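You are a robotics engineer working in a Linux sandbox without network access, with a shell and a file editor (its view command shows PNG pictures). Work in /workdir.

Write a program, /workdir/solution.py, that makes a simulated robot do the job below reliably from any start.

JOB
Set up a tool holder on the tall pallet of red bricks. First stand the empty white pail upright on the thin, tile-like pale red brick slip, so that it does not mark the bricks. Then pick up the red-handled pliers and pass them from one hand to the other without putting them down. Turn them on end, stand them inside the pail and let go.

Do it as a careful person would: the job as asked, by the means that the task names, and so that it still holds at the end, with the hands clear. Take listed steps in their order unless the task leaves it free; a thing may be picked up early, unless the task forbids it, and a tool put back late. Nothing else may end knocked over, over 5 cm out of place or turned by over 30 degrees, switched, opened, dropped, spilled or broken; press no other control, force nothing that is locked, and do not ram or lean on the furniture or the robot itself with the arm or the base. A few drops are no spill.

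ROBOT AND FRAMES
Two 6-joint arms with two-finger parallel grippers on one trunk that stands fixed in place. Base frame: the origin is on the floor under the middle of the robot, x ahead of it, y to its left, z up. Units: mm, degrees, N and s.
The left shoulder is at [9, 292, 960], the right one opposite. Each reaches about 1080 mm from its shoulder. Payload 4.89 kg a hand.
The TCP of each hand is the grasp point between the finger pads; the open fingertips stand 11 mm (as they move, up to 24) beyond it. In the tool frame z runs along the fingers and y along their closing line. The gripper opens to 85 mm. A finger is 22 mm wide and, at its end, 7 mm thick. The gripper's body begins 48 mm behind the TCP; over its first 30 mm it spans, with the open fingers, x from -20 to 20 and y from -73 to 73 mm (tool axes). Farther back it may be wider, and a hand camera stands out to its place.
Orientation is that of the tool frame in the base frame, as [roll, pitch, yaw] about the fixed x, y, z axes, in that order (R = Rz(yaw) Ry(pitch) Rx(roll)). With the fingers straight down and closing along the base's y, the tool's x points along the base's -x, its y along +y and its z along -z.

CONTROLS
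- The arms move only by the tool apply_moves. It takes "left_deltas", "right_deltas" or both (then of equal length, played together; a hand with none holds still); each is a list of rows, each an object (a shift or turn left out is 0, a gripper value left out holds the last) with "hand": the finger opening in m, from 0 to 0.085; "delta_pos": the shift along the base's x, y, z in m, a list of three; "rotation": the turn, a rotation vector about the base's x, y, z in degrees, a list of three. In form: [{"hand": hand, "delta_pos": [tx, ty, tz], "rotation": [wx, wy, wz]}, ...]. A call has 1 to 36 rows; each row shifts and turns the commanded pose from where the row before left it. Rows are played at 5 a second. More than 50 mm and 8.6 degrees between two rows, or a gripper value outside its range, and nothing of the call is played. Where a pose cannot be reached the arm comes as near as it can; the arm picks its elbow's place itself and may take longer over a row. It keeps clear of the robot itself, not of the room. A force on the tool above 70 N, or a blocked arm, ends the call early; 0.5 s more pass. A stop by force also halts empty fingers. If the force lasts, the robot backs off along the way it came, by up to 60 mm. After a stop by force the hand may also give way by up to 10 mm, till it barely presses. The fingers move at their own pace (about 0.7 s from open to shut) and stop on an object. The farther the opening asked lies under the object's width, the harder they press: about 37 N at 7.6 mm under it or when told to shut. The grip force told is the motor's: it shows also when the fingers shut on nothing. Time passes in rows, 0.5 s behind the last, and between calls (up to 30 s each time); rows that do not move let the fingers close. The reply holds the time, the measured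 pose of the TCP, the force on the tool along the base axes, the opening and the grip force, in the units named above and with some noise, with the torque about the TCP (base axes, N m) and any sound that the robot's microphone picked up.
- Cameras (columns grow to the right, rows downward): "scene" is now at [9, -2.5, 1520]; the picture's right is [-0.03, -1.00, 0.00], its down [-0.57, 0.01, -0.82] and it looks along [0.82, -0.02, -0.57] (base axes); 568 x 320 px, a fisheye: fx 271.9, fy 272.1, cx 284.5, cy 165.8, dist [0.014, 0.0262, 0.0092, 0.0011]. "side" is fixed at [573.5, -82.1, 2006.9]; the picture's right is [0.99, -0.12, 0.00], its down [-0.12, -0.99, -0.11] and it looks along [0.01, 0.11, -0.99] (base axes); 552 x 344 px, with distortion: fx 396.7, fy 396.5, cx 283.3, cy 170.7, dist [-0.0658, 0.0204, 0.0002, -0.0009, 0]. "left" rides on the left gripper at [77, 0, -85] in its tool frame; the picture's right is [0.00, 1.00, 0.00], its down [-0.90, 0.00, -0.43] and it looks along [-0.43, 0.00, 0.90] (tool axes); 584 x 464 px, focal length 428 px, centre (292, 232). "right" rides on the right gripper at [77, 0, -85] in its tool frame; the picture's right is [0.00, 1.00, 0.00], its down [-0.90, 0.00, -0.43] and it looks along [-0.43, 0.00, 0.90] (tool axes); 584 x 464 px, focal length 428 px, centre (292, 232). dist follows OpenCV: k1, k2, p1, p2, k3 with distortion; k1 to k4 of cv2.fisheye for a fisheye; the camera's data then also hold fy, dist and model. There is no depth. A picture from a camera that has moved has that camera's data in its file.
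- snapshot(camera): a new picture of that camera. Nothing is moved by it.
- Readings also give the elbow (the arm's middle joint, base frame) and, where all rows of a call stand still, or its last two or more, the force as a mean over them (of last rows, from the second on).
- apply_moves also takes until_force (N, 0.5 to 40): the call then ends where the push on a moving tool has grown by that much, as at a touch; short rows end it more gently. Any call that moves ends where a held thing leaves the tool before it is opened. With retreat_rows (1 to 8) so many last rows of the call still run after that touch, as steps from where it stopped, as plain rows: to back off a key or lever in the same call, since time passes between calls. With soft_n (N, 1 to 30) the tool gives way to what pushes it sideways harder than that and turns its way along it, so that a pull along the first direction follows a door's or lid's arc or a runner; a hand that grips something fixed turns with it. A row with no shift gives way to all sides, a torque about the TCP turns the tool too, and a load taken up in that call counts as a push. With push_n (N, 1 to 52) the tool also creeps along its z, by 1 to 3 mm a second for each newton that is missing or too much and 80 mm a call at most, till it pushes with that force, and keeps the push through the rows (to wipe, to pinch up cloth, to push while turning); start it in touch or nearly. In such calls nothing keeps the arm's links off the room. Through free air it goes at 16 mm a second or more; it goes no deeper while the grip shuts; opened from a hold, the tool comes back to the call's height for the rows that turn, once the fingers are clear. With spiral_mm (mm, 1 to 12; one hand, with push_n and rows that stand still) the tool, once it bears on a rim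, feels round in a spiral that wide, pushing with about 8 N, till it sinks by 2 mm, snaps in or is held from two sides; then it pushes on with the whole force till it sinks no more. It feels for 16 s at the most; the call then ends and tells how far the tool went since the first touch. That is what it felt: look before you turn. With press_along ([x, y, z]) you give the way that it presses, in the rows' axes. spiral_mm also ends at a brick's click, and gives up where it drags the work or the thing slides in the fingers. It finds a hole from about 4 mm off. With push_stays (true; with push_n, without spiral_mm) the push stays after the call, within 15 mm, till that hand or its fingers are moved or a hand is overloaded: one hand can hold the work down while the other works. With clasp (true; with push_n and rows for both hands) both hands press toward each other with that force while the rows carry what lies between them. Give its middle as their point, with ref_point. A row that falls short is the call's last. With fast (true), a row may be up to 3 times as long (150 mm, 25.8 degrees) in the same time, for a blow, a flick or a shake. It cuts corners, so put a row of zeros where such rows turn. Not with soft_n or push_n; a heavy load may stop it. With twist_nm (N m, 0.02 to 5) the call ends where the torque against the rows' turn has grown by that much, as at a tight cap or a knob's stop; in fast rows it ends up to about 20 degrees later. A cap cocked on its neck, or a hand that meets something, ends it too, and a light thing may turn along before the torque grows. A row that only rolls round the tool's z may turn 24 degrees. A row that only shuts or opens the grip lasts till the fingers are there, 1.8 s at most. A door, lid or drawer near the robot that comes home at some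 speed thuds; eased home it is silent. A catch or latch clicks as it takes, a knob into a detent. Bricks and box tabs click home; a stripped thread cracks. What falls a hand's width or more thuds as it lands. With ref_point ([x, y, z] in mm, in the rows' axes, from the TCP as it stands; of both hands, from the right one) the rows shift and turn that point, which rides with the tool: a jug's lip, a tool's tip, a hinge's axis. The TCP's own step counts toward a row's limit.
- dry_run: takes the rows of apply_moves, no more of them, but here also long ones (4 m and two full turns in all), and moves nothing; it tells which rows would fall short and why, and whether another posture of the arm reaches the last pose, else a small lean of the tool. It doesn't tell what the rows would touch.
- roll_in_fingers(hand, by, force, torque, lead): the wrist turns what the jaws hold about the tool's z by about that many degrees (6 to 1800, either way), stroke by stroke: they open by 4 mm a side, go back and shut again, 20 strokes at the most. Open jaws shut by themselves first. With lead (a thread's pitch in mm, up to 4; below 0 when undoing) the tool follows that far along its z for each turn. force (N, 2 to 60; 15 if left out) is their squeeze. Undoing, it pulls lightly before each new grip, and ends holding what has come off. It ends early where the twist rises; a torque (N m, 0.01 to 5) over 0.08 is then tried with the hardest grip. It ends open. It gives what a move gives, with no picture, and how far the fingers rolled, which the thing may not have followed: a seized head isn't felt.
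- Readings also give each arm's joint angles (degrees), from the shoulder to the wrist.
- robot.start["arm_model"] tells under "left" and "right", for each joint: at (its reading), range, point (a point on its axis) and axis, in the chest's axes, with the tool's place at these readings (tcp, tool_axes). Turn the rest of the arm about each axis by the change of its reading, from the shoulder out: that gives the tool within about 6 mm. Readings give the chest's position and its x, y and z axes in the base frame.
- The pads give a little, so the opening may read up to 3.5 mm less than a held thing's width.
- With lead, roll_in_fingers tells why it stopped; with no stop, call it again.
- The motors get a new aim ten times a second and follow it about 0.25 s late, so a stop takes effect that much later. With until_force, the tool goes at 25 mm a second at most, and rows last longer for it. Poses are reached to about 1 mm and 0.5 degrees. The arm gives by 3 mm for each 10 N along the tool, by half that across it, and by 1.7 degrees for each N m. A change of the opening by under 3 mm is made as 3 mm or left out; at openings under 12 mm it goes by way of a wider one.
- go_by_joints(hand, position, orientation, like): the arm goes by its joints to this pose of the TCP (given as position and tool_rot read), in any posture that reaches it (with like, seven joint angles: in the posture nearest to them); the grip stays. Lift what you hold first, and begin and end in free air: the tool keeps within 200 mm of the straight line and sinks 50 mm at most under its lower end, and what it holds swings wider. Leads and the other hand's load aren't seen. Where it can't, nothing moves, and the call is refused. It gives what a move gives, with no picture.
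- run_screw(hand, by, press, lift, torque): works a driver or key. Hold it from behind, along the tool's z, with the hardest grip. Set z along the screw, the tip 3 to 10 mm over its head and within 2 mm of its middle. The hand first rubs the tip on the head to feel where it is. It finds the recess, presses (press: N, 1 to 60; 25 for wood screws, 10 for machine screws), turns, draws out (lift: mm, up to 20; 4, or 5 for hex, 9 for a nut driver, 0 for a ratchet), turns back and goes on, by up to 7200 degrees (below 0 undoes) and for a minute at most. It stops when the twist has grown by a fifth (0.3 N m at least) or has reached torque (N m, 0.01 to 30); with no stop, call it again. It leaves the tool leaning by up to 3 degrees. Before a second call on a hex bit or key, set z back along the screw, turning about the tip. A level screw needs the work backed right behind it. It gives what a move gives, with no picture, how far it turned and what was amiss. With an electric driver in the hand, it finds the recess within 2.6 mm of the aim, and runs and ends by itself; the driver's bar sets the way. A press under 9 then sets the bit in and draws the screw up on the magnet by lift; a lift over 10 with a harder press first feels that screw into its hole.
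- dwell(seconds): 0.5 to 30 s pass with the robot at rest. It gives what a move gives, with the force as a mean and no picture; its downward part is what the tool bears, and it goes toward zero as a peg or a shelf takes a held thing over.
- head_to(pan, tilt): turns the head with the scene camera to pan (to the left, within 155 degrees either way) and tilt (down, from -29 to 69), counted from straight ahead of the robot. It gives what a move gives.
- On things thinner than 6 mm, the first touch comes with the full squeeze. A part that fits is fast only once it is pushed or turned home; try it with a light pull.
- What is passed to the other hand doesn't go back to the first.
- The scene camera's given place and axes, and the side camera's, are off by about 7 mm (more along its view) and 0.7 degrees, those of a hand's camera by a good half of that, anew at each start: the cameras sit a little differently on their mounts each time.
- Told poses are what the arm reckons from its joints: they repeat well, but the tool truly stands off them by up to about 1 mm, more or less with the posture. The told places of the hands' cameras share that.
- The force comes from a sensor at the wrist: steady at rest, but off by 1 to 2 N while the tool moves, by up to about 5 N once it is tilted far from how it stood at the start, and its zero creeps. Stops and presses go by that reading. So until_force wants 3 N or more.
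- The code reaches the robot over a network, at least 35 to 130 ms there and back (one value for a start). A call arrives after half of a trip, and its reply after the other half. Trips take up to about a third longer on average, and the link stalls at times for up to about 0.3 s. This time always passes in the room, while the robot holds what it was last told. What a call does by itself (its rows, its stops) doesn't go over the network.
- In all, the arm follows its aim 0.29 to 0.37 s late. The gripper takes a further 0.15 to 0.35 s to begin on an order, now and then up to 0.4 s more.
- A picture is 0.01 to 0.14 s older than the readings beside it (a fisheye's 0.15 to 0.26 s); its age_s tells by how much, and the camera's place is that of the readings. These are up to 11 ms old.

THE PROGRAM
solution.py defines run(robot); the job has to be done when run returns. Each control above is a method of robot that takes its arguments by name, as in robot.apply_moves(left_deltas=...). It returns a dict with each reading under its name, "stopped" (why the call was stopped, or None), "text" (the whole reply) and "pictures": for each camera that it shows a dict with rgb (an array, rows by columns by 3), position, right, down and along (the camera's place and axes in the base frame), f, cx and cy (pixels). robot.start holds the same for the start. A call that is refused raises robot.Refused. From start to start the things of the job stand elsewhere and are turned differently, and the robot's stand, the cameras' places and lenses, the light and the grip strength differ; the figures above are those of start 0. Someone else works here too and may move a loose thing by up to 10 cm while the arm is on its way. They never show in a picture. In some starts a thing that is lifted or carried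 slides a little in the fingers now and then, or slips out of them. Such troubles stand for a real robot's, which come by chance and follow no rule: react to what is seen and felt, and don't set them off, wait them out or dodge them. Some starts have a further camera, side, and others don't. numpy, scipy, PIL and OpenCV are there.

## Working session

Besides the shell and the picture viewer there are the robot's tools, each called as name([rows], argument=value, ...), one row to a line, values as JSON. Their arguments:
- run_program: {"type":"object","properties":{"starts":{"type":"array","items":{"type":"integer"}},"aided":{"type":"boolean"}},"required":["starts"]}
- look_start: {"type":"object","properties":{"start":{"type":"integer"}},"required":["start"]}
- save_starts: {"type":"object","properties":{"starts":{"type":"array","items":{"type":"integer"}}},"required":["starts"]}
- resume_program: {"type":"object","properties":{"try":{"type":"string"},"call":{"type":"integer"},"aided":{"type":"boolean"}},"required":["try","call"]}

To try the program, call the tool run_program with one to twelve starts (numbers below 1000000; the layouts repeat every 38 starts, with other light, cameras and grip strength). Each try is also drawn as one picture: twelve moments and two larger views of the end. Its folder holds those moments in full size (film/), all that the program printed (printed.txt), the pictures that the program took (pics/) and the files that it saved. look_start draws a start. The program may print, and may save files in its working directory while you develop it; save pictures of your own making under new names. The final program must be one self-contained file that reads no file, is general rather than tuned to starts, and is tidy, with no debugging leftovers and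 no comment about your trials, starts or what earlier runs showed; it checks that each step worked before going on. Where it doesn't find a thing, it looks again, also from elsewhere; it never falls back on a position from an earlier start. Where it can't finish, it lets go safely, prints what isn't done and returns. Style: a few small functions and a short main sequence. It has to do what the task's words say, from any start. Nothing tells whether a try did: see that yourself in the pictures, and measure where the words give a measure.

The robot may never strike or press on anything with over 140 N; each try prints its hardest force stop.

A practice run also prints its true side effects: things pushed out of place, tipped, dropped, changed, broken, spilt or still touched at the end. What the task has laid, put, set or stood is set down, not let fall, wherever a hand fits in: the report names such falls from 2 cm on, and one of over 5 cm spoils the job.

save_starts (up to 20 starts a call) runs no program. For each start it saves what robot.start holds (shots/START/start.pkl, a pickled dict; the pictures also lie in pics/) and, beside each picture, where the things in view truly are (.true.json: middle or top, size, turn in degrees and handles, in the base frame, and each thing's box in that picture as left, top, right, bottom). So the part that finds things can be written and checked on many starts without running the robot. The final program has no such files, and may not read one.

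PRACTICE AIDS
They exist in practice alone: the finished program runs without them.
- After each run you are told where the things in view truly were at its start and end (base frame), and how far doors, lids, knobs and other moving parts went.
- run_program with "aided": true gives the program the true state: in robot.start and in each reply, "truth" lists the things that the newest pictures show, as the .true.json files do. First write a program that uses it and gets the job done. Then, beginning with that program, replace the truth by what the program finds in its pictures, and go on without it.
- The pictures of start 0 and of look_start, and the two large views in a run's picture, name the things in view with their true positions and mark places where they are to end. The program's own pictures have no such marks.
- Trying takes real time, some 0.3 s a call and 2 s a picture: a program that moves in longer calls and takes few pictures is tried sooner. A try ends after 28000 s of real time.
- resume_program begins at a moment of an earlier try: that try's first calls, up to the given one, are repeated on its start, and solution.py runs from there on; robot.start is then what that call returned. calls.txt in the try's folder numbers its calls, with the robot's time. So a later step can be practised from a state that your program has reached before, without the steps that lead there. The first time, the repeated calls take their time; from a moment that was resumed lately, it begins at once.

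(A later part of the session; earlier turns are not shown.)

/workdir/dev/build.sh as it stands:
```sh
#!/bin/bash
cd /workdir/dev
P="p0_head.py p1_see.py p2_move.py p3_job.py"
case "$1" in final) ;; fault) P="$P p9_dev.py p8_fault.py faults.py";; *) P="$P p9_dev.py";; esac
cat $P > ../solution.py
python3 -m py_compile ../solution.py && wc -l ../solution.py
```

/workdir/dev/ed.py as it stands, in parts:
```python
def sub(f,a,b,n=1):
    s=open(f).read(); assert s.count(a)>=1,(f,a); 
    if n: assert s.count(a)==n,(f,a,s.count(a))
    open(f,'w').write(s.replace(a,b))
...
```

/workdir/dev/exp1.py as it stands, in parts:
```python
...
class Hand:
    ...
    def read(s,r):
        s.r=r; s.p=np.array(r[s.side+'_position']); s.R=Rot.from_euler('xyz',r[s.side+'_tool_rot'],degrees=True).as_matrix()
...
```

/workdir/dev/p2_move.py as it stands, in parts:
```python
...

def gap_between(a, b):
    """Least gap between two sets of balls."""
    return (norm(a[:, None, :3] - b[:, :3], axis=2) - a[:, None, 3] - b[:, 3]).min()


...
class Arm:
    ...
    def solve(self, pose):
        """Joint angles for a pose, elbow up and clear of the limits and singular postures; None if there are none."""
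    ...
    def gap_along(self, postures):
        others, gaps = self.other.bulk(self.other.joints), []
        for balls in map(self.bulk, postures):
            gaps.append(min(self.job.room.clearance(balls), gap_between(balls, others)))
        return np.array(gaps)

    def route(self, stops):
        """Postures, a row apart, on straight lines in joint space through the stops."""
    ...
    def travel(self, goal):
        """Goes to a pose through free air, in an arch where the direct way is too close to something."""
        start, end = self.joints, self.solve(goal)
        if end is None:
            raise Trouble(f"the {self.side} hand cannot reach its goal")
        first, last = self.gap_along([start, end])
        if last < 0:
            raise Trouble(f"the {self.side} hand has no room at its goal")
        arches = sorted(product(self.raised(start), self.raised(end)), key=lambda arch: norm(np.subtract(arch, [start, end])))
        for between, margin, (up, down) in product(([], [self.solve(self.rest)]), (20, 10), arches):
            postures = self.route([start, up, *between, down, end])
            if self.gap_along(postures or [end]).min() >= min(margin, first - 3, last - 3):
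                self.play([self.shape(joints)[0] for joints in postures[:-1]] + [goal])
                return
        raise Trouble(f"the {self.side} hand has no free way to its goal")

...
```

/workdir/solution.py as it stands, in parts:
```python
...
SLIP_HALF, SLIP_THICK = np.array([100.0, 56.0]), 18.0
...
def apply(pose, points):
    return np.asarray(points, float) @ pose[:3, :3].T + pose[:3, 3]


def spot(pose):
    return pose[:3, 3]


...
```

```bash
cd /workdir/dev && cat p3_job.py
```

```text
# ---------------------------------------------------------------- looking around

class Job:
    """The robot, its newest readings, and where the things were last seen."""

    def __init__(self, robot):
        self.robot, self.reading = robot, dict(robot.start)
        self.room = Room(self)
        self.arms = [Arm(self, "left"), Arm(self, "right")]
        self.slip = self.pail = self.pliers = self.brick_top = self.deck = None
        self.taker, self.pliers_stand = None, False

    def call(self, control, **arguments):
        try:
            reply = getattr(self.robot, control)(**arguments)
        except self.robot.Refused as refusal:
            raise Trouble(f"{control} was refused: {refusal}") from refusal
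        self.reading.update(reply)
        return reply

    def free_arms(self):
        return [arm for arm in self.arms if arm.thing is None]

    def holder(self, thing):
        return next((arm for arm in self.arms if arm.thing == thing), None)

    def released(self):
        """Whether the pliers have been passed and have left the second hand again."""
        return self.taker is not None and self.taker.thing != "pliers"

    def overview(self, pan=0.0):
        """A picture from the head, with the empty hands out of the way."""
        for arm in self.free_arms():
            arm.park()
        if norm(np.subtract(self.reading["head pan, tilt"], [pan, 38])) > 2:
            self.call("head_to", pan=pan, tilt=38.0)
            self.call("dwell", seconds=0.5)
        picture = self.call("snapshot", camera="scene")["pictures"]["scene"]
        return View(picture, floor_grey(View(picture)))


def viewpoints(arm, target, distance, tilts):
    """Poses from which the hand's camera has the target above the fingers, each with its cost."""
    bearing = np.degrees(np.arctan2(*(target - arm.base)[1::-1]))
    for tilt, side, roll in product(tilts, (0, -35, 35, -70, 70), (0, -45, 45, -90, 90)):
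        sight = shift(target) @ spin(Z, bearing + side) @ spin(Y, 180 - tilt) @ spin(Z, roll)
        pose = backed(sight, distance) @ spin(Y, 20) @ shift([-77, 0, 85])
        strain = arm.strain([pose])
        if np.isfinite(strain) and (arm.other.thing is None or arm.gap_along([arm.solve(pose)])[0] > 25):
            yield strain + abs(tilt - tilts[0]) + 0.15 * abs(arm.solve(pose) - arm.joints).max(), arm, pose


def look_at(job, target, distance, tilts=(15, 30, 45, 55)):
    """A picture of a point, from the empty hand that gets there best."""
    options = (option for arm in job.free_arms() for option in viewpoints(arm, target, distance, tilts))
    arm, pose = cheapest(options, "look there")
    if arm.other.thing is None:
        arm.other.park()
    if arm.opening < 78:
        arm.set_opening(85)
    arm.travel(pose)
    return arm.view()


def search(job, name, find, last, hints, distance):
    """Finds a thing from close by: where it was last, where the head sees it, or in a sweep over the pallet."""
    def places():
        if last is not None:
            yield spot(last)
        for pan in (0, 20, -20):
            yield from hints(job.overview(pan))
        yield from (np.array([x, y, AREA[1, 2] - 50]) for y in (0, 280, -280) for x in (450, 650, 850))

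    for place in places():
        try:
            view = look_at(job, place, distance)
            pose = find(view)
            if pose is not None and norm(spot(pose) - place) > 70:
                view = look_at(job, spot(pose), distance)
                pose = find(view)
        except Trouble:
            continue
        if pose is not None:
            return pose, view
    raise Trouble(f"the {name} cannot be found")


def locate_slip(job):
    def hints(view):
        return [spot(pose) for pose in [find_slip(view)] + slip_guesses(view)[:1] if pose is not None]

    job.slip, _ = search(job, "brick slip", find_slip, job.slip, hints, 330)


def locate_pail(job):
    job.pail, view = search(job, "pail", find_pail, job.pail, lambda view: map(spot, pail_guesses(view)[:1]), 270)
    job.room.chart_around(view, spot(job.pail), job.brick_top)


def locate_pliers(job):
    heights = job.brick_top + PLIERS_THICK / 2, job.deck + PLIERS_THICK / 2

    def hints(view):
        patches = sorted(red_patches(view, heights[0]), key=lambda patch: -job.room.height_at(patch).mean())
        return [view.at_height(patch.mean(0), height) for patch in patches[:2] for height in heights]

    job.pliers, _ = search(job, "pliers", lambda view: find_pliers(view, heights), job.pliers, hints, 270)


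def survey(job):
    """Finds the slip and the pail, and charts the bricks."""
    view = job.overview()
    locate_slip(job)
    job.brick_top = job.slip[2, 3] - SLIP_THICK
    job.deck = job.brick_top - BRICK_ON_EDGE
    job.room.chart(view, job.slip, job.deck)
    locate_pail(job)


def inspect(job):
    """Looks at the pail, at what shows of the slip under it, and for the pliers in it."""
    def look():
        return look_at(job, spot(job.pail) - 40 * Z, 340, (30, 20, 40, 50))

    view = look()
    pail = find_pail(view, job.pail)
    if pail is None:
        locate_pail(job)
        view, pail = look(), job.pail
    job.pail, job.pliers_stand = pail, job.released() and pliers_in_pail(view, pail)
    if norm(spot(pail) - spot(on_slip(job))) < 120:
        slip = find_covered_slip(view, job.slip)
        if slip is not None:
            job.slip = slip
        elif not pail_is_on_slip(job):
            locate_slip(job)


# ---------------------------------------------------------------- the pail

def pail_grips():
    """Tool poses in the pail's frame that pinch its wall, each with its cost."""
    wall = shift([RIM_RADIUS - 2.8, 0, -28]) @ spin(Y, 180 + PAIL_TAPER)
    return [(abs(lean), wall @ spin(Z, flip) @ spin(Y, lean)) for lean in (0, 15, -15, 30, -30) for flip in (90, -90)]


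def on_slip(job):
    return shift(spot(job.slip) + PAIL_HEIGHT * Z)


def pail_is_on_slip(job, slack=8):
    along, across, up = abs(apply(inv(job.slip), spot(job.pail)) - PAIL_HEIGHT * Z)
    return along < 2 * slack and across < slack and up < 11


def best_side(arm, pail, grip, top, near):
    """The side from which to hold a pail that stands there and is raised to top: its cost and its turn."""
    options = []
    for angle in range(0, 360, 15):
        pose = pail @ spin(Z, angle) @ grip
        strain = arm.strain([pose, lifted(pose, top - pail[2, 3]), backed(pose, 90)], PAIL_OPENING, with_pail=False)
        if np.isfinite(strain):
            options.append((2 * strain + 0.1 * abs(arm.solve(pose) - near).max(), angle))
    return min(options, default=(np.inf, 0))


def plan_pail(job):
    top = max(job.pail[2, 3], on_slip(job)[2, 3]) + PAIL_LIFT
    options = []
    for arm, (cost, grip) in product(job.free_arms(), pail_grips()):
        if cost < min(options, key=lambda option: option[0], default=(np.inf,))[0]:
            pick, angle = best_side(arm, job.pail, grip, top, arm.joints)
            if np.isfinite(pick):
                place = best_side(arm, on_slip(job), grip, top, arm.solve(job.pail @ spin(Z, angle) @ grip))[0]
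                options.append((cost + pick + place, arm, grip, spin(Z, angle) @ grip))
    return cheapest(options, "carry the pail to the slip")


def pick_up_pail(job):
    arm, grip, grasp = plan_pail(job)
    arm.other.park()
    arm.set_opening(PAIL_OPENING)
    arm.travel(backed(job.pail @ grasp, 90))
    seen = find_pail(arm.view(), job.pail, 0.45)
    if seen is None or norm(spot(seen) - spot(job.pail)) > 12:
        raise Trouble("the pail is no longer where it was")
    job.pail = seen
    arm.slide(backed(seen @ grasp, 57))
    if arm.feel(seen @ grasp, 5.0) > 6:
        raise Trouble("the fingers met something at the pail")
    arm.take("pail", grip)
    arm.lift(max(on_slip(job)[2, 3] - seen[2, 3], 0) + PAIL_LIFT)


def set_down_pail(job, arm):
    pail = on_slip(job)
    cost, angle = best_side(arm, pail, arm.grip, pail[2, 3] + PAIL_LIFT, arm.joints)
    if not np.isfinite(cost):
        raise Trouble("the slip is out of this hand's reach")
    goal = pail @ spin(Z, angle) @ arm.grip
    arm.other.park()
    arm.travel(lifted(goal, PAIL_LIFT))
    seen = find_covered_slip(arm.view(), job.slip)
    if seen is not None and norm(spot(seen) - spot(job.slip)) > 12:
        raise Trouble("the slip is no longer where it was")
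    if not arm.feel(lifted(goal, -10)):
        arm.slide(lifted(goal, PAIL_LIFT))
        raise Trouble("the pail did not meet the slip")
    job.pail = pail
    arm.let_go(PAIL_OPENING, 90)
    inspect(job)
    if not pail_is_on_slip(job):
        raise Trouble("the pail does not stand on the middle of the slip")


# ---------------------------------------------------------------- the pliers

def lying_grip(station, lean, flip):
    """Tool pose in the frame of lying pliers: across both handles, the pads' lowest corner at the station."""
    corner = shift([station, 0, 1 - PLIERS_THICK / 2]) @ spin(Y, 180 + lean)
    return corner @ shift([11 * np.sign(lean), 0, -tip_length(50)]) @ spin(Z, flip)


def end_grip(slant, roll):
    """Tool pose in the pliers' frame: across the ends of both handles, nearly from behind."""
    return spin(X, roll) @ shift(-66 * X) @ spin(Y, 90 + slant) @ spin(Z, 180)


def plan_pliers(job):
    """Hand, grip and grasp for lying pliers. A grasp may be skewed for reach: the fingers then turn them.

    They are taken by their middle, which leaves the ends free for the pass. If they were lost after the pass,
    the second hand takes them by their ends.
    """
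    flat = shift(spot(job.pliers)) @ spin(Z, heading(job.pliers))
    arms, station = (job.arms, -5) if job.taker is None else ([job.taker], -62)
    leans = (40, 50, 57, 63, 30, 15, 0, -15, -30) if job.taker is None else (-50, -57, -63, -40, -30)
    options = []
    for arm, lean, flip, skew in product(arms, leans, (0, 180), range(-30, 31, 5)):
        grip = lying_grip(station, lean, flip)
        grasp = shift(station * X) @ spin(Z, skew) @ shift(-station * X) @ grip
        pose = flat @ grasp
        strain = arm.strain([pose, lifted(pose, 25), backed(lifted(pose, 15), 70)], PLIERS_OPENING, pads=False)
        cost = 0.5 * strain + abs(skew) + 0.25 * abs(lean - leans[0]) + flip / 30 * np.sign(leans[0])
        options.append((cost, arm, grip, grasp))
    return cheapest(options, "reach the pliers")


def see_held_pliers(arm, views):
    """Measures how the pliers sit between the pads, and keeps that as the hand's grip."""
    guesses = (arm.pose @ spin(Y, droop) @ inv(arm.grip) @ shift(slid * X)
               for slid, droop in product((0, 30, -30), (0, 25, -25, 50, -50)))
    fits = (fit_pliers(views, guess, np.array([10, 3, 8, 6, 12, 5, 0.3]), 0.75)[0] for guess in guesses)
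    for pose in (fit for fit in fits if fit is not None):
        x, _, z = apply(inv(arm.pose) @ pose, handle_balls()[0]).T
        if arm.grips("pliers") and np.any((abs(x) < 14) & (abs(z - tip_length(arm.opening) + 18) < 22)):
            arm.grip = inv(pose) @ arm.pose
            return pose
    raise Trouble("the pliers do not show between the fingers")


def pick_up_pliers(job):
    locate_pliers(job)
    arm, grip, grasp = plan_pliers(job)
    arm.other.park()
    arm.set_opening(PLIERS_OPENING)
    arm.travel(backed(lifted(job.pliers @ grasp, 15), 70))
    seen = fit_pliers([arm.view()], job.pliers, np.array([8, 8, 8, 0.5, 0.5, 8, 1.0]))[0]
    if seen is None or norm(spot(seen) - spot(job.pliers)) > 12 or norm(turn_between(seen, job.pliers)) > 10:
        raise Trouble("the pliers are no longer where they were")
    goal = shift(spot(seen)) @ spin(Z, heading(seen)) @ grasp
    sink = (tip_length(50) - tip_length(PLIERS_OPENING)) * -goal[2, 2]
    arm.slide(lifted(goal, 18))
    short = arm.feel(lifted(goal, -14))
    if short > sink + 18:
        raise Trouble("the fingers met something at the pliers")
    arm.slide(lifted(arm.pose, sink + 0.5) if short else lifted(goal, -5))
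    arm.take("pliers", grip)
    arm.lift(max(job.brick_top - seen[2, 3], 0) + 45)
    see_held_pliers(arm, [arm.view()])


def meeting_places(job, giver):
    """Poses of the pliers for the pass, the best first: low, well within the bricks and away from the pail."""
    places, rings = [], np.vstack([circle(12) * radius for radius in (40, 80, 120)])
    for point in level_grid([500, -320], [901, 201], 40, job.brick_top).reshape(-1, 3):
        cost = (100 * np.mean(job.room.height_at(point + rings) < job.brick_top - 20)
                + 0.2 * max(150 - norm((point - spot(job.pail))[:2]), 0) + 0.02 * norm(point - spot(giver.pose)))
        places += [(cost + rise / 6 + abs(yaw - 90) / 6 + abs(dip - 10) / 5, *(point + rise * Z), yaw * giver.sign, dip)
                   for rise, yaw, dip in product((50, 80, 120, 170, 230), (60, 90, 120), (-10, 10, 25, 40))]
    return (shift(place[1:4]) @ spin(Z, place[4]) @ spin(Y, place[5]) for place in sorted(places))


def plan_pass(job, giver):
    taker, held = giver.other, carried(giver.grip, hand_balls(giver.opening))
    for slant, roll in ((20, 0), (35, 0), (0, 0), (20, 180), (35, 180)):
        grip = end_grip(slant, roll)
        if gap_between(carried(grip, hand_balls(PLIERS_OPENING)), held) < 0:
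            continue
        for pliers in meeting_places(job, giver):
            give, take = pliers @ giver.grip, pliers @ grip
            postures = giver.solve(give), taker.solve(take)
            if (all(joints is not None for joints in postures)
                    and job.room.clearance(carried(pliers, SHAPES["pliers"])) > 20
                    and taker.strain([take, backed(take, 70)]) < 14 and giver.strain([give, backed(give, 60)]) < 14
                    and gap_between(giver.shape(postures[0])[1][8:], taker.shape(postures[1])[1][8:]) > 10):
                return pliers, grip
    raise Trouble("there is no place for the hands to meet")


def pass_pliers(job, giver):
    taker = giver.other
    taker.park()
    pliers, grip = plan_pass(job, giver)
    giver.travel(pliers @ giver.grip)
    if norm(spot(see_held_pliers(giver, [giver.view()])) - spot(pliers)) > 5:
        giver.slide(pliers @ giver.grip)
    taker.set_opening(PLIERS_OPENING)
    taker.travel(backed(pliers @ grip, 70))
    job.pliers = see_held_pliers(giver, [giver.view(), taker.view()])
    if norm(spot(job.pliers) - spot(pliers)) > 20 or norm(turn_between(job.pliers, pliers)) > 15:
        raise Trouble("the pliers have turned in the fingers")
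    taker.slide(backed(job.pliers @ grip, 45))
    if taker.feel(job.pliers @ grip, 5.0) > 8:
        raise Trouble("the second hand met something at the pliers")
    taker.take("pliers", grip)
    see_held_pliers(taker, [taker.view()])
    job.taker = taker
    giver.let_go(PLIERS_OPENING, 60)
    giver.park()


def on_end(pail, side, roll, lean, foot, depth):
    """Pose of pliers that lean toward a side of the pail, their tip that far off its axis and under its rim."""
    return (pail @ spin(Z, side) @ shift([foot, 0, -depth]) @ spin(Y, 90 + lean) @ spin(X, roll)
            @ shift(-PLIERS_HALF * X))


def standing(pail, side, roll, lean):
    """Pose of pliers with their jaws on the pail's floor and their handles just short of its rim."""
    return on_end(pail, side, roll, lean, 49.0 - PAIL_DEPTH * np.tan(np.radians(lean)), PAIL_DEPTH)


def plan_standing(job, arm):
    """How the pliers are to stand, and their pose before they enter the pail."""
    for lean in (14, 19, 24):
        options = []
        for side, roll, more in product(range(0, 360, 15), (0, 180), (0, 15, 30)):
            entry = on_end(job.pail, side, roll, lean + more, 10, -30)
            start, end = entry @ arm.grip, standing(job.pail, side, roll, lean) @ arm.grip
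            strain = arm.strain([start, end, lifted(end, 40), backed(end, 55)], 70, pads=False)
            if np.isfinite(strain):
                effort = 0.1 * abs(arm.solve(start) - arm.joints).max()
                options.append((strain + effort + more / 3, (side, roll, lean), entry))
        if options:
            break
    return cheapest(options, "stand the pliers in the pail")


def lower_into_pail(arm, pliers):
    arm.slide(lifted(pliers @ arm.grip, 40), 15)
    see_held_pliers(arm, [arm.view()])
    arm.slide(lifted(pliers @ arm.grip, 22), 10)
    if not 0 < arm.feel(lifted(pliers @ arm.grip, -12)) < 30:
        raise Trouble("the pliers did not meet the floor of the pail")


def stand_pliers(job, arm):
    arm.other.park()
    see_held_pliers(arm, [arm.view()])
    way, entry = plan_standing(job, arm)
    arm.travel(entry @ arm.grip)
    view, pail = arm.view(), job.pail
    if norm(spot(see_held_pliers(arm, [view])) - spot(entry)) > 8:
        way, entry = plan_standing(job, arm)
        arm.travel(entry @ arm.grip)
        view = arm.view()
    seen = find_pail(view, pail, 0.4)
    if seen is None:
        inspect(job)
        arm.other.park()
        seen = job.pail
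    if norm(spot(seen) - spot(pail)) > 12:
        raise Trouble("the pail is no longer where it was")
    try:
        lower_into_pail(arm, standing(shift([*seen[:2, 3], pail[2, 3]]), *way))
    except Trouble:
        arm.slide(entry @ arm.grip, 15)
        raise
    job.pliers = None
    arm.let_go(85, 55)
    inspect(job)
    if not job.pliers_stand:
        raise Trouble("the pliers do not show in the pail")


def pliers_in_pail(view, pail):
    """Whether the red of the handles shows in the pail's mouth."""
    square = level_grid([-RIM_RADIUS] * 2, [RIM_RADIUS] * 2, 1.0, 0.0)
    red = ndimage.binary_opening(redness(*view.colours(apply(pail, square))) > RED, iterations=2)
    return np.sum(red & (norm(square, axis=-1) < RIM_RADIUS)) > 150


# ---------------------------------------------------------------- the job

def put_down(job, arm):
    """Lowers what a hand holds onto the pallet and lets go: the pail where it stood, the pliers on the bricks."""
    giver = arm.other if arm is job.taker else arm
    places = ([lifted(job.pail, PAIL_LIFT) @ spin(Z, angle) for angle in range(0, 360, 15)]
              if arm.thing == "pail" else meeting_places(job, giver))
    poses = (place @ arm.grip for place in places)
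    arm.travel(next((pose for pose in poses if arm.strain([pose, lifted(pose, -40)], 60) < 30), arm.pose))
    if not arm.feel(lifted(arm.pose, -260)):
        raise Trouble(f"there is nothing to set the {arm.thing} on")
    if arm.thing == "pliers":
        job.pliers = arm.pose @ inv(arm.grip)
    arm.let_go(PAIL_OPENING if arm.thing == "pail" else PLIERS_OPENING, 70)


def clear_hands(job):
    """Notes what has left the hands, and takes the empty ones out of the way."""
    job.call("dwell", seconds=1.0)
    if all(arm.thing == "pliers" and arm.grips("pliers") for arm in job.arms):
        loose = job.taker.other if job.taker else max(job.arms, key=lambda arm: -arm.grip[0, 3])
        loose.let_go(PLIERS_OPENING, 60)
    for arm in job.arms:
        if arm.thing is not None and arm.opening < 1.2:
            arm.thing = None
        if arm.thing is None:
            arm.withdraw()


def recover(job, afresh):
    """Takes stock after a trouble; to begin afresh, it also puts down what the hands hold."""
    clear_hands(job)
    for arm in job.arms:
        if afresh and arm.thing is not None:
            put_down(job, arm)
    if job.holder("pail"):
        job.holder("pail").park()
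        locate_slip(job)
    elif job.pail is not None:
        inspect(job)


def work(job):
    """Does the steps that are still to do, in their order."""
    if job.pliers_stand:
        return
    if job.pail is None:
        survey(job)
    if not job.holder("pail") and not pail_is_on_slip(job):
        pick_up_pail(job)
    if job.holder("pail"):
        set_down_pail(job, job.holder("pail"))
    if not job.holder("pliers"):
        pick_up_pliers(job)
    if job.taker is None:
        pass_pliers(job, job.holder("pliers"))
    stand_pliers(job, job.taker)


def finish(job):
    """Empties and parks the hands, and tells how far the job has got."""
    for arm in job.arms:
        try:
            if arm.thing is not None:
                put_down(job, arm)
            arm.park()
        except Trouble as trouble:
            print(f"While clearing the {arm.side} hand: {trouble}.")
    placed = job.pail is not None and pail_is_on_slip(job, 20)
    undone = [step for step, done in (("standing the pail on the slip", placed), ("passing the pliers", job.taker),
                                      ("standing the pliers in the pail", job.pliers_stand)) if not done]
    print("Not done: " + "; ".join(undone) + "." if undone else "The pliers stand in the pail on the slip.")


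def run(robot):
    job, last, repeats = Job(robot), None, 0
    for _ in range(12):
        try:
            if last is not None:
                recover(job, afresh=repeats == 1)
            work(job)
            break
        except Trouble as trouble:
            print(f"Trouble: {trouble}.")
            last, repeats = str(trouble), repeats + 1 if str(trouble) == last else 0
            if repeats == 3:
                break
    finish(job)
```

```bash
cd /workdir/dev && cat p1_see.py; cat t_way.py; cat ed.py; cat lg.sh
```

```text
# ---------------------------------------------------------------- seeing

class View:
    """A picture with its camera. grey is how grey looks in it; mount corrects its place, in its own axes."""

    def __init__(self, picture, grey=(1, 1, 1), mount=(0, 0, 0)):
        balance = np.float32(np.clip(np.divide(grey[1], grey), 0.75, 1.35))
        self.rgb = cv2.GaussianBlur(np.asarray(picture["rgb"], np.float32) * balance, (0, 0), 0.7)
        self.axes = np.array([picture["right"], picture["down"], picture["along"]], float)
        self.eye = np.asarray(picture["position"], float) + np.asarray(mount) @ self.axes
        self.focal = np.array([picture["f"], picture.get("fy", picture["f"])])
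        self.centre = np.array([picture["cx"], picture["cy"]])
        self.fisheye = picture["dist"] if picture.get("model") == "fisheye" else None

    def stretch(self, angle):
        return 1 + sum(k * angle ** (2 * i + 2) for i, k in enumerate(self.fisheye))

    def pixels(self, points):
        local = (points - self.eye) @ self.axes.T
        flat = local[..., :2] / np.maximum(local[..., 2:], 1e-3)
        if self.fisheye is not None:
            radius = norm(flat, axis=-1, keepdims=True) + 1e-9
            flat = flat * np.arctan(radius) * self.stretch(np.arctan(radius)) / radius
        return flat * self.focal + self.centre

    def rays(self, pixels):
        flat = (pixels - self.centre) / self.focal
        if self.fisheye is not None:
            angle = radius = norm(flat, axis=-1, keepdims=True) + 1e-9
            for _ in range(5):
                angle = radius / self.stretch(angle)
            flat = flat * np.tan(angle) / radius
        rays = flat @ self.axes[:2] + self.axes[2]
        return rays / norm(rays, axis=-1, keepdims=True)

    def at_height(self, points, height):
        """Slides points along their lines of sight to the given height."""
        sight = points - self.eye
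        return self.eye + sight * (height - self.eye[2]) / np.minimum(sight[..., 2:], -1e-6)

    def colours(self, points):
        """Red, green and blue where the points show; zero outside the picture."""
        pixels = np.clip(self.pixels(points), -9, 9999).astype(np.float32).reshape(len(points), -1, 2)
        found = cv2.remap(self.rgb, pixels, None, cv2.INTER_LINEAR)
        found[np.any((pixels < 0) | (pixels > np.subtract(self.rgb.shape[1::-1], 1)), -1)] = 0
        return np.moveaxis(found.reshape(points.shape), -1, 0)


def redness(red, green, blue):
    return np.log((red + 8) * (blue + 8) / (green + 8) ** 2)


def paleness(red, green, blue):
    """How light a reddish colour is. Where it is very bright the red is clipped, and green over blue tells."""
    return np.minimum(blue, np.maximum(5 * (red - green), 9 * (green - blue) * (green > 190)))


def whiteness(red, green, blue):
    return (blue > 60) & (red < 1.45 * blue) & (abs(red - green) < 0.14 * green)


def first_found(results):
    return next((result for result in results if result is not None), None)


def floor_grey(view):
    """The colour of the floor, which is the lighter part of the head's picture near its foot."""
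    pixels = view.rgb[-len(view.rgb) * 3 // 8:].reshape(-1, 3)
    return np.median(pixels[pixels.min(1) >= np.percentile(pixels.min(1), 70)], axis=0) + 1


def pad_grey(view, tool, opening):
    """The colour of the light sides of the two finger pads."""
    points = [(11, side * (opening / 2 + 3.8), z) for side in (1, -1) for z in np.linspace(-22, 2, 8)]
    return np.median(view.colours(apply(tool, points)), axis=1) * [1.01, 1, 0.97] + 1


def mount_error(view, tool, opening):
    """How far a hand's camera is off its told place, from the light sides of the two finger pads."""
    inner, outer, back, tip = opening / 2 + 1.3, opening / 2 + 6.4, -26.5, 7.0
    along, across = np.linspace(back + 1, tip - 1, 12), np.linspace(inner + 0.8, outer - 0.8, 4)
    edges = np.array([(inner, z, 0.5, 0) for z in along] + [(outer, z, -0.5, 0) for z in along[:8]]
                     + [(y, back, 0, 0.5) for y in across] + [(y, tip, 0, -1) for y in across])
    edges = np.vstack([edges, edges * [-1, 1, -1, 1]])
    sides = [apply(tool, np.insert(edges[:, :2] + way * edges[:, 2:], 0, 11, 1)) for way in (1, -1)]

    def mismatch(errors):
        errors = np.reshape(errors, (-1, 1, 3)) @ view.axes
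        light, dark = (np.log(view.colours(side - errors).mean(0) + 10) for side in sides)
        return -np.tanh(np.where(edges[:, 3] != 0, abs(light - dark), light - dark) / 0.4).mean(1)

    grid = np.array(list(product(np.arange(-9, 9.1, 0.7), np.arange(-9, 9.1, 0.7), np.arange(-16, 16.1, 1))))
    first = grid[np.argmin(mismatch(grid))]
    best = minimize(lambda error: mismatch(error)[0], first, method="Nelder-Mead",
                    options={"initial_simplex": first + 0.5 * np.eye(4, 3), "xatol": 0.03})
    return best.x if best.fun < -0.5 else np.zeros(3)


def slip_outline():
    """Points round the top of the slip, and their outward normals."""
    steps = np.linspace(-0.92, 0.92, 20)
    marks = np.array([(s, t, 0) for s in (-1, 1) for t in steps[::2] + 0.05]
                     + [(t, s, 0) for s in (-1, 1) for t in steps])
    return marks * [*SLIP_HALF, 0], np.trunc(marks)


def slip_contrast(inside, outside):
    """The drop in lightness from a pale red inside to a deeper red outside; zero for other colours."""
    pale = (paleness(*inside) > 0.9 * inside[2]) & (inside[2] > 0.73 * inside[1])
    deep = outside[0] > np.maximum(45, 1.3 * outside[2])
    return np.log((inside[2] + 10) / (outside[2] + 10)) * (pale & deep)


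def fit_slip(view, guess, whole=True):
    """The slip's pose from its edges near a guess. Unless it has to show whole, it keeps the guessed height."""
    marks, normals = slip_outline()
    needed, loose = (42, 60) if whole else (9, [20, 20, 0.2])
    pose, gap = guess, max(3, round(norm(spot(guess) - view.eye) / view.focal[0] * 3))
    for reach in (10, 4):
        offsets = np.arange(-reach - gap / 2, reach + gap / 2, 0.5)
        points = apply(pose, marks[:, None] + normals[:, None] * offsets[:, None])
        colours = view.colours(points)
        drop = slip_contrast(colours[..., :-2 * gap], colours[..., 2 * gap:])
        strong = np.clip(drop - 0.7 * drop.max(1, keepdims=True), 1e-9, None)
        clear = drop.max(1) > 0.2
        if clear.sum() < needed:
            return None
        edges = ((points[:, gap:-gap] * strong[..., None]).sum(1) / strong.sum(1, keepdims=True))[clear]

        def misses(v):
            local = apply(inv(shift(v[:3]) @ spin(Z, v[3])), view.at_height(edges, v[2]))
            return np.append(((local - marks[clear]) * normals[clear]).sum(1), (v[:3] - spot(guess)) / loose)

        fit = least_squares(misses, [*spot(pose), heading(pose)], loss="cauchy")
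        pose = shift(fit.x[:3]) @ spin(Z, fit.x[3])
    good = normals[clear][abs(fit.fun[:-3]) < 0.6 * gap]
    sides = [(good @ normal > 0).sum() for normal in (X, -X, Y, -Y)]
    return pose if len(good) >= needed and (min(sides) >= 3 or not whole) else None


def slip_guesses(view):
    """Poses of pale red oblongs of the slip's proportions, the likeliest first."""
    cell, height = 2.0, AREA[:, 2].mean()
    grid = level_grid(*AREA, cell, height)
    pale = paleness(*view.colours(grid))
    guesses = []
    for level in np.geomspace(52, 230, 22):
        mask = cv2.morphologyEx(np.uint8(pale > level), cv2.MORPH_OPEN, np.ones((5, 5), np.uint8))
        for outline in cv2.findContours(mask, cv2.RETR_EXTERNAL, cv2.CHAIN_APPROX_SIMPLE)[0]:
            corners = cv2.boxPoints(cv2.minAreaRect(outline))[:, ::-1] * cell + AREA[0, :2]
            short, long = sorted(np.diff(corners[:3], axis=0), key=norm)
            if norm(short) < 60:
                continue
            fill = cv2.contourArea(outline) * cell ** 2 / (norm(short) * norm(long))
            off = abs(np.log(norm(long) / norm(short) * SLIP_HALF[1] / SLIP_HALF[0]))
            scale = np.sqrt(4 * SLIP_HALF.prod() / (norm(short) + cell) / (norm(long) + cell))
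            middle = view.eye + (np.append(corners.mean(0), height) - view.eye) * scale
            if fill > 0.85 and off < 0.09 and in_area(middle):
                guesses.append((off - fill, shift(middle) @ spin(Z, np.degrees(np.arctan2(long[1], long[0])))))
    return [guess for _, guess in sorted(guesses, key=lambda g: g[0])[:4]]


def find_slip(view):
    return first_found(fit_slip(view, guess) for guess in slip_guesses(view))


def find_covered_slip(view, last):
    """The slip where the pail hides part of it, within a hand's width of its last pose."""
    marks, normals = slip_outline()
    offsets, guesses = level_grid([-108] * 2, [109] * 2, 6.0, 0.0).reshape(-1, 3), []
    for turn in range(-20, 21, 5):
        inside, outside = (view.colours(offsets[:, None] + apply(last @ spin(Z, turn), marks + out * normals))
                           for out in (-5, 5))
        score = ((slip_contrast(inside, outside) > 0.2).sum(1) - (inside[2] < 0.7 * inside[1]).sum(1)
                 - norm(offsets, axis=1) / 15 - abs(turn) / 5)
        guesses.append((score.max(), shift(offsets[score.argmax()]) @ last @ spin(Z, turn)))
    return fit_slip(view, max(guesses, key=lambda guess: guess[0])[1], whole=False)


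def fit_pail(view, guess, share=0.55, loose=60.0):
    """The upright pail's pose from the bright line of its rim near a guess, if that share of it shows."""
    spokes, middle = circle(120), spot(guess)
    gap = max(10, round(norm(middle - view.eye) / view.focal[0] * 7))
    for reach in (8, 3):
        radii = RIM_RADIUS + np.arange(-reach - gap / 4, reach + gap / 4, 0.25)
        points = middle + spokes[:, None] * radii[:, None]
        colours = view.colours(points)
        light = np.log(colours.min(0) + 10)
        inner, outer = light[:, gap:-gap] - light[:, :-2 * gap], light[:, gap:-gap] - light[:, 2 * gap:]
        ridge = np.minimum(inner, outer) + 0.15 * np.minimum(inner + outer, 0.6)
        ridge *= whiteness(*colours)[:, gap:-gap]
        clear = ridge.max(1) > 0.05
        if clear.mean() < share:
            return None
        rim = points[np.arange(len(spokes)), gap + ridge.argmax(1)][clear]

        def misses(v):
            return np.append(norm(view.at_height(rim, v[2]) - v, axis=1) - RIM_RADIUS, (v[2] - guess[2, 3]) / loose)

        fit = least_squares(misses, middle, loss="cauchy")
        middle = fit.x
    return shift(middle) if (abs(fit.fun[:-1]) < 0.13 * gap).sum() >= share * len(spokes) else None


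def pail_guesses(view, near=None):
    """Poses of rings of the rim's size with a white inside, anywhere or close to a pose, the likeliest first."""
    low, high = AREA + [[0, 0, PAIL_HEIGHT], [0, 0, 0]] if near is None else spot(near) + np.outer([-1, 1], [200, 200, 25])
    cell, guesses = 2.5, []
    across, along = np.meshgrid(*[np.arange(-30, 31.0)] * 2)
    radius = np.hypot(along, across) + 1e-9
    ring = np.exp(-(radius - RIM_RADIUS / cell) ** 2)
    ring, disc = ring / ring.sum() / radius ** 2, (radius < 24) / (radius < 24).sum()
    height = low[2]
    while height < min(high[2], view.eye[2] - 50):
        grid = level_grid(low, high, cell, height)
        colours = view.colours(grid)
        u, v = np.gradient(np.log(colours.min(0) + 10))
        strength = u * u + v * v + 0.02 ** 2
        score = (cv2.filter2D((u * u - v * v) / strength, -1, ring * (along ** 2 - across ** 2))
                 + cv2.filter2D(2 * u * v / strength, -1, ring * 2 * along * across))
        score *= cv2.filter2D(np.float32(whiteness(*colours)), -1, disc)
        guesses.append((score.max(), shift(grid.reshape(-1, 3)[score.argmax()])))
        height += 0.035 * (view.eye[2] - height)
    return [guess for _, guess in sorted(guesses, key=lambda g: -g[0])[:3]]


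def find_pail(view, near=None, share=0.55):
    return first_found(fit_pail(view, guess, share) for guess in pail_guesses(view, near))


def handle_balls(spread=0.0):
    """Middles and radii of a chain of balls that fills both handles, each swung out by spread."""
    x = np.linspace(HANDLE[0, 0], HANDLE[-1, 0], 46)
    one = np.column_stack([x, np.interp(x, HANDLE[:, 0], HANDLE[:, 1]), 0 * x])
    one = apply(shift(PIVOT * X) @ spin(Z, -spread) @ shift(-PIVOT * X), one)
    return np.vstack([one, one * [1, -1, 1]]), np.tile(np.interp(x, HANDLE[:, 0], HANDLE[:, 2]), 2)


def red_outline(view):
    """Lines of sight to the outline of what is red, leaving out the picture's border."""
    mask = np.uint8(redness(*np.moveaxis(view.rgb, -1, 0)) > RED)
    mask = cv2.morphologyEx(mask, cv2.MORPH_OPEN, np.ones((5, 5), np.uint8))
    rows, columns = np.nonzero(cv2.morphologyEx(mask, cv2.MORPH_GRADIENT, None))
    return view.rays(np.column_stack([columns, rows]))


def fit_pliers(views, guess, loose, share=0.6, spread=0.0):
    """The pliers' pose and its misfit from the handles' outline, if that share of them shows.

    loose tells how far they may be off the guess: along and about their x, y and z, and in spread.
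    """
    def moved(v):
        return guess @ shift(v[:3]) @ spin(v[3:6], 1)

    def gaps(v, eyes, rays):
        middles, radii = handle_balls(spread + v[6])
        sight = apply(moved(v), middles) - eyes[:, None]
        return (np.sqrt(abs((sight ** 2).sum(2) - np.einsum("ijk,ik->ij", sight, rays) ** 2)) - radii).min(1)

    outlines = [red_outline(view) for view in views]
    eyes, rays = np.repeat([view.eye for view in views], list(map(len, outlines)), 0), np.vstack(outlines)
    best = np.zeros(7)
    for reach, scale in ((25, 3.0), (6, 0.5)):
        near = np.flatnonzero(abs(gaps(best, eyes, rays)) < reach)
        if len(near) < 100:
            return None, np.inf
        near = near[::len(near) // 300 + 1]

        def misses(v):
            return np.append(scale * np.arcsinh(gaps(v, eyes[near], rays[near]) / scale), 3 * v / loose)

        best = least_squares(misses, best, x_scale=loose, max_nfev=25).x
    misfit = abs(gaps(best, eyes[near], rays[near])).mean()
    middles = apply(moved(best), handle_balls(spread + best[6])[0])
    covered = max((redness(*view.colours(middles)) > RED).mean() for view in views)
    return (moved(best), misfit + 1 - covered) if covered >= share and misfit < 1.2 else (None, np.inf)


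def red_patches(view, height):
    """Points, at the given height, of each red patch that could be the two handles."""
    grid = level_grid(*AREA, 2.0, height)
    red = ndimage.binary_opening(redness(*view.colours(grid)) > RED)
    labels, count = ndimage.label(ndimage.binary_dilation(red, iterations=9))
    patches = [grid[red & (labels == label + 1)] for label in range(count)]
    return [patch for patch in patches if 150 < len(patch) < 2500]


def find_pliers(view, heights):
    """Looks for the pliers lying at about one of the heights: two red handles with bare steel beyond them."""
    fits = []
    for height in heights:
        for patch in red_patches(view, height):
            (width, length), axes = np.linalg.eigh(np.cov(patch[:, :2].T))
            for way in range(90, 450, 180 if length > 1.5 * width else 90):
                guess = shift(patch.mean(0)) @ spin(Z, heading(axes) + way) @ shift(33 * X)
                spread = max(0.7 * (np.std(patch @ guess[:3, 1]) - 19.7), 0)
                pose, misfit = fit_pliers([view], guess, np.array([30, 30, 30, 0.5, 0.5, 30, 1.0]), 0.8, spread)
                if pose is not None and in_area(spot(pose)):
                    red, _, blue = view.colours(apply(pose, np.outer(np.arange(35, 66, 5), X)))
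                    fits.append((misfit - np.mean(blue > 0.7 * red), pose))
    return min(fits, key=lambda fit: fit[0])[1] if fits else None


from harness import *
class Done(Exception): pass
def fake_play(self,poses,**o):
    self.n=len(poses); self.top=max(p[2,3] for p in poses); set_arm(self.job,self,poses[-1],self.opening)
Arm.play=fake_play
for i in range(38):
    job=make(i); giver,grip,grasp=plan_pliers(job); o=f'{i} {giver.side} '
    try:
        t=time.time()
        giver.travel(backed(lifted(job.pliers@grasp,15),70))
        giver.grip=grip; giver.thing='pliers'; set_arm(job,giver,job.pliers@grasp,50); giver.lift(45)
        P,g=plan_pass(job,giver); taker=giver.other
        giver.travel(P@grip); o+=f'pass {spot(P)} h{heading(P):.0f} n{giver.n} top{giver.top:.0f} '
        taker.travel(backed(P@g,70)); set_arm(job,taker,P@g,55); taker.thing='pliers'; taker.grip=g; giver.thing=None; job.taker=taker
        set_arm(job,giver,backed(giver.pose,60),80); giver.park()
        w,e=plan_standing(job,taker); t1=time.time(); taker.travel(e@g); o+=f'{w} n{taker.n} top{taker.top:.0f} {time.time()-t1:.1f}s'
        set_arm(job,taker,backed(standing(job.pail,*w)@g,55),85); taker.thing=None; o+=f' gap{taker.gap_along([taker.joints])}'
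        taker.park()
    except Trouble as e: o+=f' !!! {e}'
    print(o)
def sub(f,a,b,n=1):
    s=open(f).read(); assert s.count(a)>=1,(f,a); 
    if n: assert s.count(a)==n,(f,a,s.count(a))
    open(f,'w').write(s.replace(a,b))
def between(f,a,b,new):
    s=open(f).read(); i=s.index(a); j=s.index(b,i+1) if b else len(s)
    open(f,'w').write(s[:i]+new+s[j:])
#!/bin/bash
# lg.sh folder from to (robot seconds)
awk -v a=${2:-0} -v b=${3:-9999} '{t=$0; sub(/^ *\[ */,"",t); t=t+0; if (t>=a && t<=b) print}' $1/log.txt | sed -E 's/ h0.0 dip-0.0 tz0.0//; s/ dip-0.0 tz0.0//; s/^ +//; s/ +/ /g; s/\([0-9.]+s\)//; s/: the force on the tool changed by as much.*/ TOUCH/; s/true yaw/ty/' | cut -c1-${4:-200}
```

```bash
cd /workdir/dev && cp p2_move.py p2_move.v3 && python3 t_way.py > /tmp/way_old.txt 2>&1; python3 - <<'E'
from ed import *
sub('p2_move.py','''        for between, margin, (up, down) in product(([], [self.solve(self.rest)]), (20, 10), arches):
            postures = self.route([start, up, *between, down, end])
            if self.gap_along(postures or [end]).min() >= min(margin, first - 3, last - 3):
''','''        for (margin, gain), between, (up, down) in product(MARGINS, ([], [self.solve(self.rest)]), arches):
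            postures = self.route([start, up, *between, down, end]) or [end]
            ramp = gain * np.arange(len(postures)) - 3
            if np.all(self.gap_along(postures) >= np.minimum(first + ramp, last + ramp[::-1]).clip(max=margin)):
''')
sub('p2_move.py','''

def gap_between(a, b):''','''
# Gaps to keep on the way, the preferred first, each with how much it has to grow a row from a tighter start or goal.
MARGINS = (25, 4), (15, 2), (10, 0)


def gap_between(a, b):''')
E
python3 t_way.py > /tmp/way_new.txt 2>&1; diff /tmp/way_old.txt /tmp/way_new.txt | grep -c '^>' ; sed -E 's/ +/ /g' /tmp/way_new.txt | cut -c1-130; echo; sed -E 's/ +/ /g' /tmp/way_old.txt | cut -c1-130 | head -38
```

```text
16
0 left pass [ 860. -120. 1137.] h90 n5 top1151 (180, 0, 14) n38 top1464 0.3s gap[23.6]
1 left pass [ 860. -80. 1107.] h90 n4 top1126 (180, 0, 14) n38 top1459 0.3s gap[23.6]
2 left pass [ 820. -200. 1107.] h90 n4 top1121 (180, 0, 14) n36 top1422 0.5s gap[23.6]
3 left pass [ 860. -80. 1137.] h90 n4 top1151 (180, 0, 14) n36 top1471 0.3s gap[23.6]
4 left pass [ 820. -200. 1137.] h90 n5 top1151 (180, 0, 14) n38 top1447 0.3s gap[23.6]
5 left pass [ 860. -160. 1107.] h90 n4 top1123 (180, 0, 14) n39 top1432 0.3s gap[23.6]
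6 left pass [ 820. -160. 1137.] h90 n5 top1151 (180, 0, 14) n38 top1454 0.3s gap[23.6]
7 left pass [ 860. -120. 1137.] h90 n5 top1149 (180, 0, 14) n38 top1470 0.2s gap[23.6]
8 left pass [ 780. -240. 1227.] h90 n12 top1303 (180, 0, 14) n35 top1430 0.1s gap[23.6]
9 left pass [ 860. -160. 1107.] h90 n4 top1122 (180, 0, 14) n39 top1430 0.3s gap[23.6]
10 left pass [ 780. -120. 1227.] h90 n18 top1355 (180, 0, 14) n30 top1418 0.1s gap[23.6]
11 left pass [ 860. -120. 1137.] h90 n4 top1149 (180, 0, 14) n38 top1466 0.3s gap[23.6]
12 left pass [ 860. -120. 1137.] h90 n5 top1151 (180, 0, 14) n38 top1463 0.3s gap[23.6]
13 left pass [ 860. -120. 1107.] h90 n3 top1122 (180, 0, 14) n38 top1462 0.3s gap[23.6]
14 left pass [ 860. -40. 1137.] h90 n5 top1151 (180, 0, 14) n38 top1481 0.2s gap[23.6]
15 left pass [ 740. -240. 1177.] h90 n19 top1314 (195, 0, 14) n41 top1498 0.4s gap[23.6]
16 left pass [ 860. -120. 1137.] h90 n5 top1151 (180, 0, 14) n39 top1437 0.3s gap[23.6]
17 left pass [ 820. -120. 1137.] h90 n5 top1153 (180, 0, 14) n38 top1454 0.3s gap[23.6]
18 left pass [ 860. -160. 1107.] h90 n4 top1122 (180, 0, 14) n38 top1429 0.3s gap[23.6]
19 left pass [ 860. -120. 1107.] h90 n3 top1122 (180, 0, 14) n39 top1435 0.3s gap[23.6]
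20 left pass [ 860. -120. 1137.] h90 n5 top1151 (180, 0, 14) n39 top1440 0.3s gap[23.6]
21 left pass [ 860. -40. 1137.] h90 n4 top1151 (180, 0, 14) n40 top1516 0.4s gap[23.6]
22 left pass [ 780. -120. 1227.] h90 n15 top1300 (165, 0, 14) n27 top1447 0.1s gap[23.6]
23 left pass [ 820. -200. 1137.] h90 n5 top1151 (180, 0, 14) n38 top1450 0.3s gap[23.6]
24 left pass [ 860. -80. 1107.] h90 n5 top1128 (180, 0, 14) n38 top1454 0.3s gap[23.6]
25 left pass [ 820. -80. 1137.] h90 n6 top1153 (195, 0, 14) n39 top1437 0.3s gap[23.6]
26 left pass [ 860. -120. 1137.] h90 n4 top1149 (180, 0, 14) n38 top1465 0.3s gap[23.6]
27 left pass [ 900. 0. 1107.] h90 n3 top1122 (180, 0, 14) n38 top1489 0.2s gap[23.6]
28 left pass [ 780. -120. 1227.] h90 n18 top1356 (165, 0, 14) n27 top1459 0.1s gap[23.6]
29 left pass [ 900. -80. 1107.] h90 n4 top1123 (180, 0, 14) n41 top1481 0.3s gap[23.6]
30 left pass [ 820. -40. 1137.] h90 n4 top1153 (180, 0, 14) n40 top1503 0.4s gap[23.6]
31 left pass [ 820. -200. 1137.] h90 n5 top1149 (180, 0, 14) n38 top1426 0.3s gap[23.6]
32 left pass [ 860. -80. 1107.] h90 n5 top1127 (180, 0, 14) n41 top1464 0.3s gap[23.6]
33 left pass [ 860. -120. 1107.] h90 n4 top1124 (180, 0, 14) n41 top1458 0.3s gap[23.6]
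34 left pass [ 820. -160. 1137.] h90 n4 top1151 (180, 0, 14) n38 top1451 0.3s gap[23.6]
35 left pass [ 860. -120. 1107.] h90 n5 top1122 (180, 0, 14) n41 top1464 0.3s gap[23.6]
36 left pass [ 700. -320. 1177.] h90 n21 top1255 (240, 0, 14) n39 top1413 0.1s gap[23.6]
37 left pass [ 900. 0. 1107.] h90 n3 top1122 (180, 0, 14) n38 top1488 0.2s gap[23.6]

0 left pass [ 860. -120. 1137.] h90 n5 top1151 (180, 0, 14) n38 top1464 0.3s gap[23.6]
1 left pass [ 860. -80. 1107.] h90 n4 top1126 (180, 0, 14) n38 top1459 0.3s gap[23.6]
2 left pass [ 820. -200. 1107.] h90 n4 top1121 (180, 0, 14) n41 top1461 0.4s gap[23.6]
3 left pass [ 860. -80. 1137.] h90 n4 top1151 (180, 0, 14) n36 top1439 0.1s gap[23.6]
4 left pass [ 820. -200. 1137.] h90 n5 top1151 (180, 0, 14) n38 top1447 0.3s gap[23.6]
5 left pass [ 860. -160. 1107.] h90 n4 top1123 (180, 0, 14) n38 top1459 0.3s gap[23.6]
6 left pass [ 820. -160. 1137.] h90 n5 top1151 (180, 0, 14) n38 top1454 0.3s gap[23.6]
7 left pass [ 860. -120. 1137.] h90 n5 top1149 (180, 0, 14) n38 top1470 0.2s gap[23.6]
8 left pass [ 780. -240. 1227.] h90 n8 top1238 (180, 0, 14) n33 top1430 0.1s gap[23.6]
9 left pass [ 860. -160. 1107.] h90 n4 top1122 (180, 0, 14) n38 top1456 0.3s gap[23.6]
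10 left pass [ 780. -120. 1227.] h90 n18 top1355 (180, 0, 14) n30 top1418 0.1s gap[23.6]
11 left pass [ 860. -120. 1137.] h90 n4 top1149 (180, 0, 14) n36 top1436 0.1s gap[23.6]
12 left pass [ 860. -120. 1137.] h90 n5 top1151 (180, 0, 14) n38 top1463 0.3s gap[23.6]
13 left pass [ 860. -120. 1107.] h90 n3 top1122 (180, 0, 14) n38 top1462 0.3s gap[23.6]
14 left pass [ 860. -40. 1137.] h90 n5 top1151 (180, 0, 14) n38 top1481 0.2s gap[23.6]
15 left pass [ 740. -240. 1177.] h90 n19 top1314 (195, 0, 14) n41 top1498 0.4s gap[23.6]
16 left pass [ 860. -120. 1137.] h90 n5 top1151 (180, 0, 14) n38 top1467 0.2s gap[23.6]
17 left pass [ 820. -120. 1137.] h90 n5 top1153 (180, 0, 14) n38 top1454 0.3s gap[23.6]
18 left pass [ 860. -160. 1107.] h90 n4 top1122 (180, 0, 14) n38 top1455 0.3s gap[23.6]
19 left pass [ 860. -120. 1107.] h90 n3 top1122 (180, 0, 14) n38 top1464 0.3s gap[23.6]
20 left pass [ 860. -120. 1137.] h90 n5 top1151 (180, 0, 14) n38 top1471 0.2s gap[23.6]
21 left pass [ 860. -40. 1137.] h90 n4 top1151 (180, 0, 14) n38 top1481 0.2s gap[23.6]
22 left pass [ 780. -120. 1227.] h90 n15 top1300 (165, 0, 14) n27 top1447 0.1s gap[23.6]
23 left pass [ 820. -200. 1137.] h90 n5 top1151 (180, 0, 14) n38 top1450 0.3s gap[23.6]
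24 left pass [ 860. -80. 1107.] h90 n5 top1128 (180, 0, 14) n38 top1454 0.3s gap[23.6]
25 left pass [ 820. -80. 1137.] h90 n6 top1153 (195, 0, 14) n39 top1467 0.3s gap[23.6]
26 left pass [ 860. -120. 1137.] h90 n4 top1149 (180, 0, 14) n38 top1465 0.3s gap[23.6]
27 left pass [ 900. 0. 1107.] h90 n3 top1122 (180, 0, 14) n38 top1489 0.2s gap[23.6]
28 left pass [ 780. -120. 1227.] h90 n15 top1244 (165, 0, 14) n28 top1418 0.0s gap[23.6]
29 left pass [ 900. -80. 1107.] h90 n4 top1123 (180, 0, 14) n39 top1446 0.2s gap[23.6]
30 left pass [ 820. -40. 1137.] h90 n4 top1153 (180, 0, 14) n40 top1503 0.4s gap[23.6]
31 left pass [ 820. -200. 1137.] h90 n5 top1149 (180, 0, 14) n38 top1449 0.2s gap[23.6]
32 left pass [ 860. -80. 1107.] h90 n5 top1127 (180, 0, 14) n41 top1464 0.3s gap[23.6]
33 left pass [ 860. -120. 1107.] h90 n4 top1124 (180, 0, 14) n38 top1458 0.3s gap[23.6]
34 left pass [ 820. -160. 1137.] h90 n4 top1151 (180, 0, 14) n38 top1451 0.3s gap[23.6]
35 left pass [ 860. -120. 1107.] h90 n5 top1122 (180, 0, 14) n41 top1464 0.3s gap[23.6]
36 left pass [ 700. -320. 1177.] h90 n21 top1255 (240, 0, 14) n39 top1413 0.1s gap[23.6]
37 left pass [ 900. 0. 1107.] h90 n3 top1122 (180, 0, 14) n38 top1488 0.2s gap[23.6]
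```

```bash
cd /workdir/dev && python3 - <<'E'
from ed import *
sub('p3_job.py','''    if seen is not None and norm(spot(seen) - spot(job.slip)) > 12:
''','''    if seen is not None and norm(apply(inv(job.slip), spot(seen))[:2] / SLIP_HALF) > 0.22:
''')
E
./build.sh final; cd ..; python3 -m pyflakes solution.py 2>&1 | head; grep -n -E "open\(|truth|save|pickle|trial|start [0-9]" solution.py; awk 'length>120' solution.py | wc -l; python3 - <<'E'
import ast,re
s=open('/workdir/solution.py').read()
t=ast.parse(s)
names=[n.name for n in ast.walk(t) if isinstance(n,(ast.FunctionDef,ast.ClassDef))]
for n in t.body:
    if isinstance(n,ast.Assign):
        names+=[x.id for x in ast.walk(n.targets[0]) if isinstance(x,ast.Name)]
print([n for n in names if len(re.findall(r'\b'+n+r'\b',s))<2])
E
```

```text
1171 ../solution.py
python3.13: No module named pyflakes
4
['run']
```

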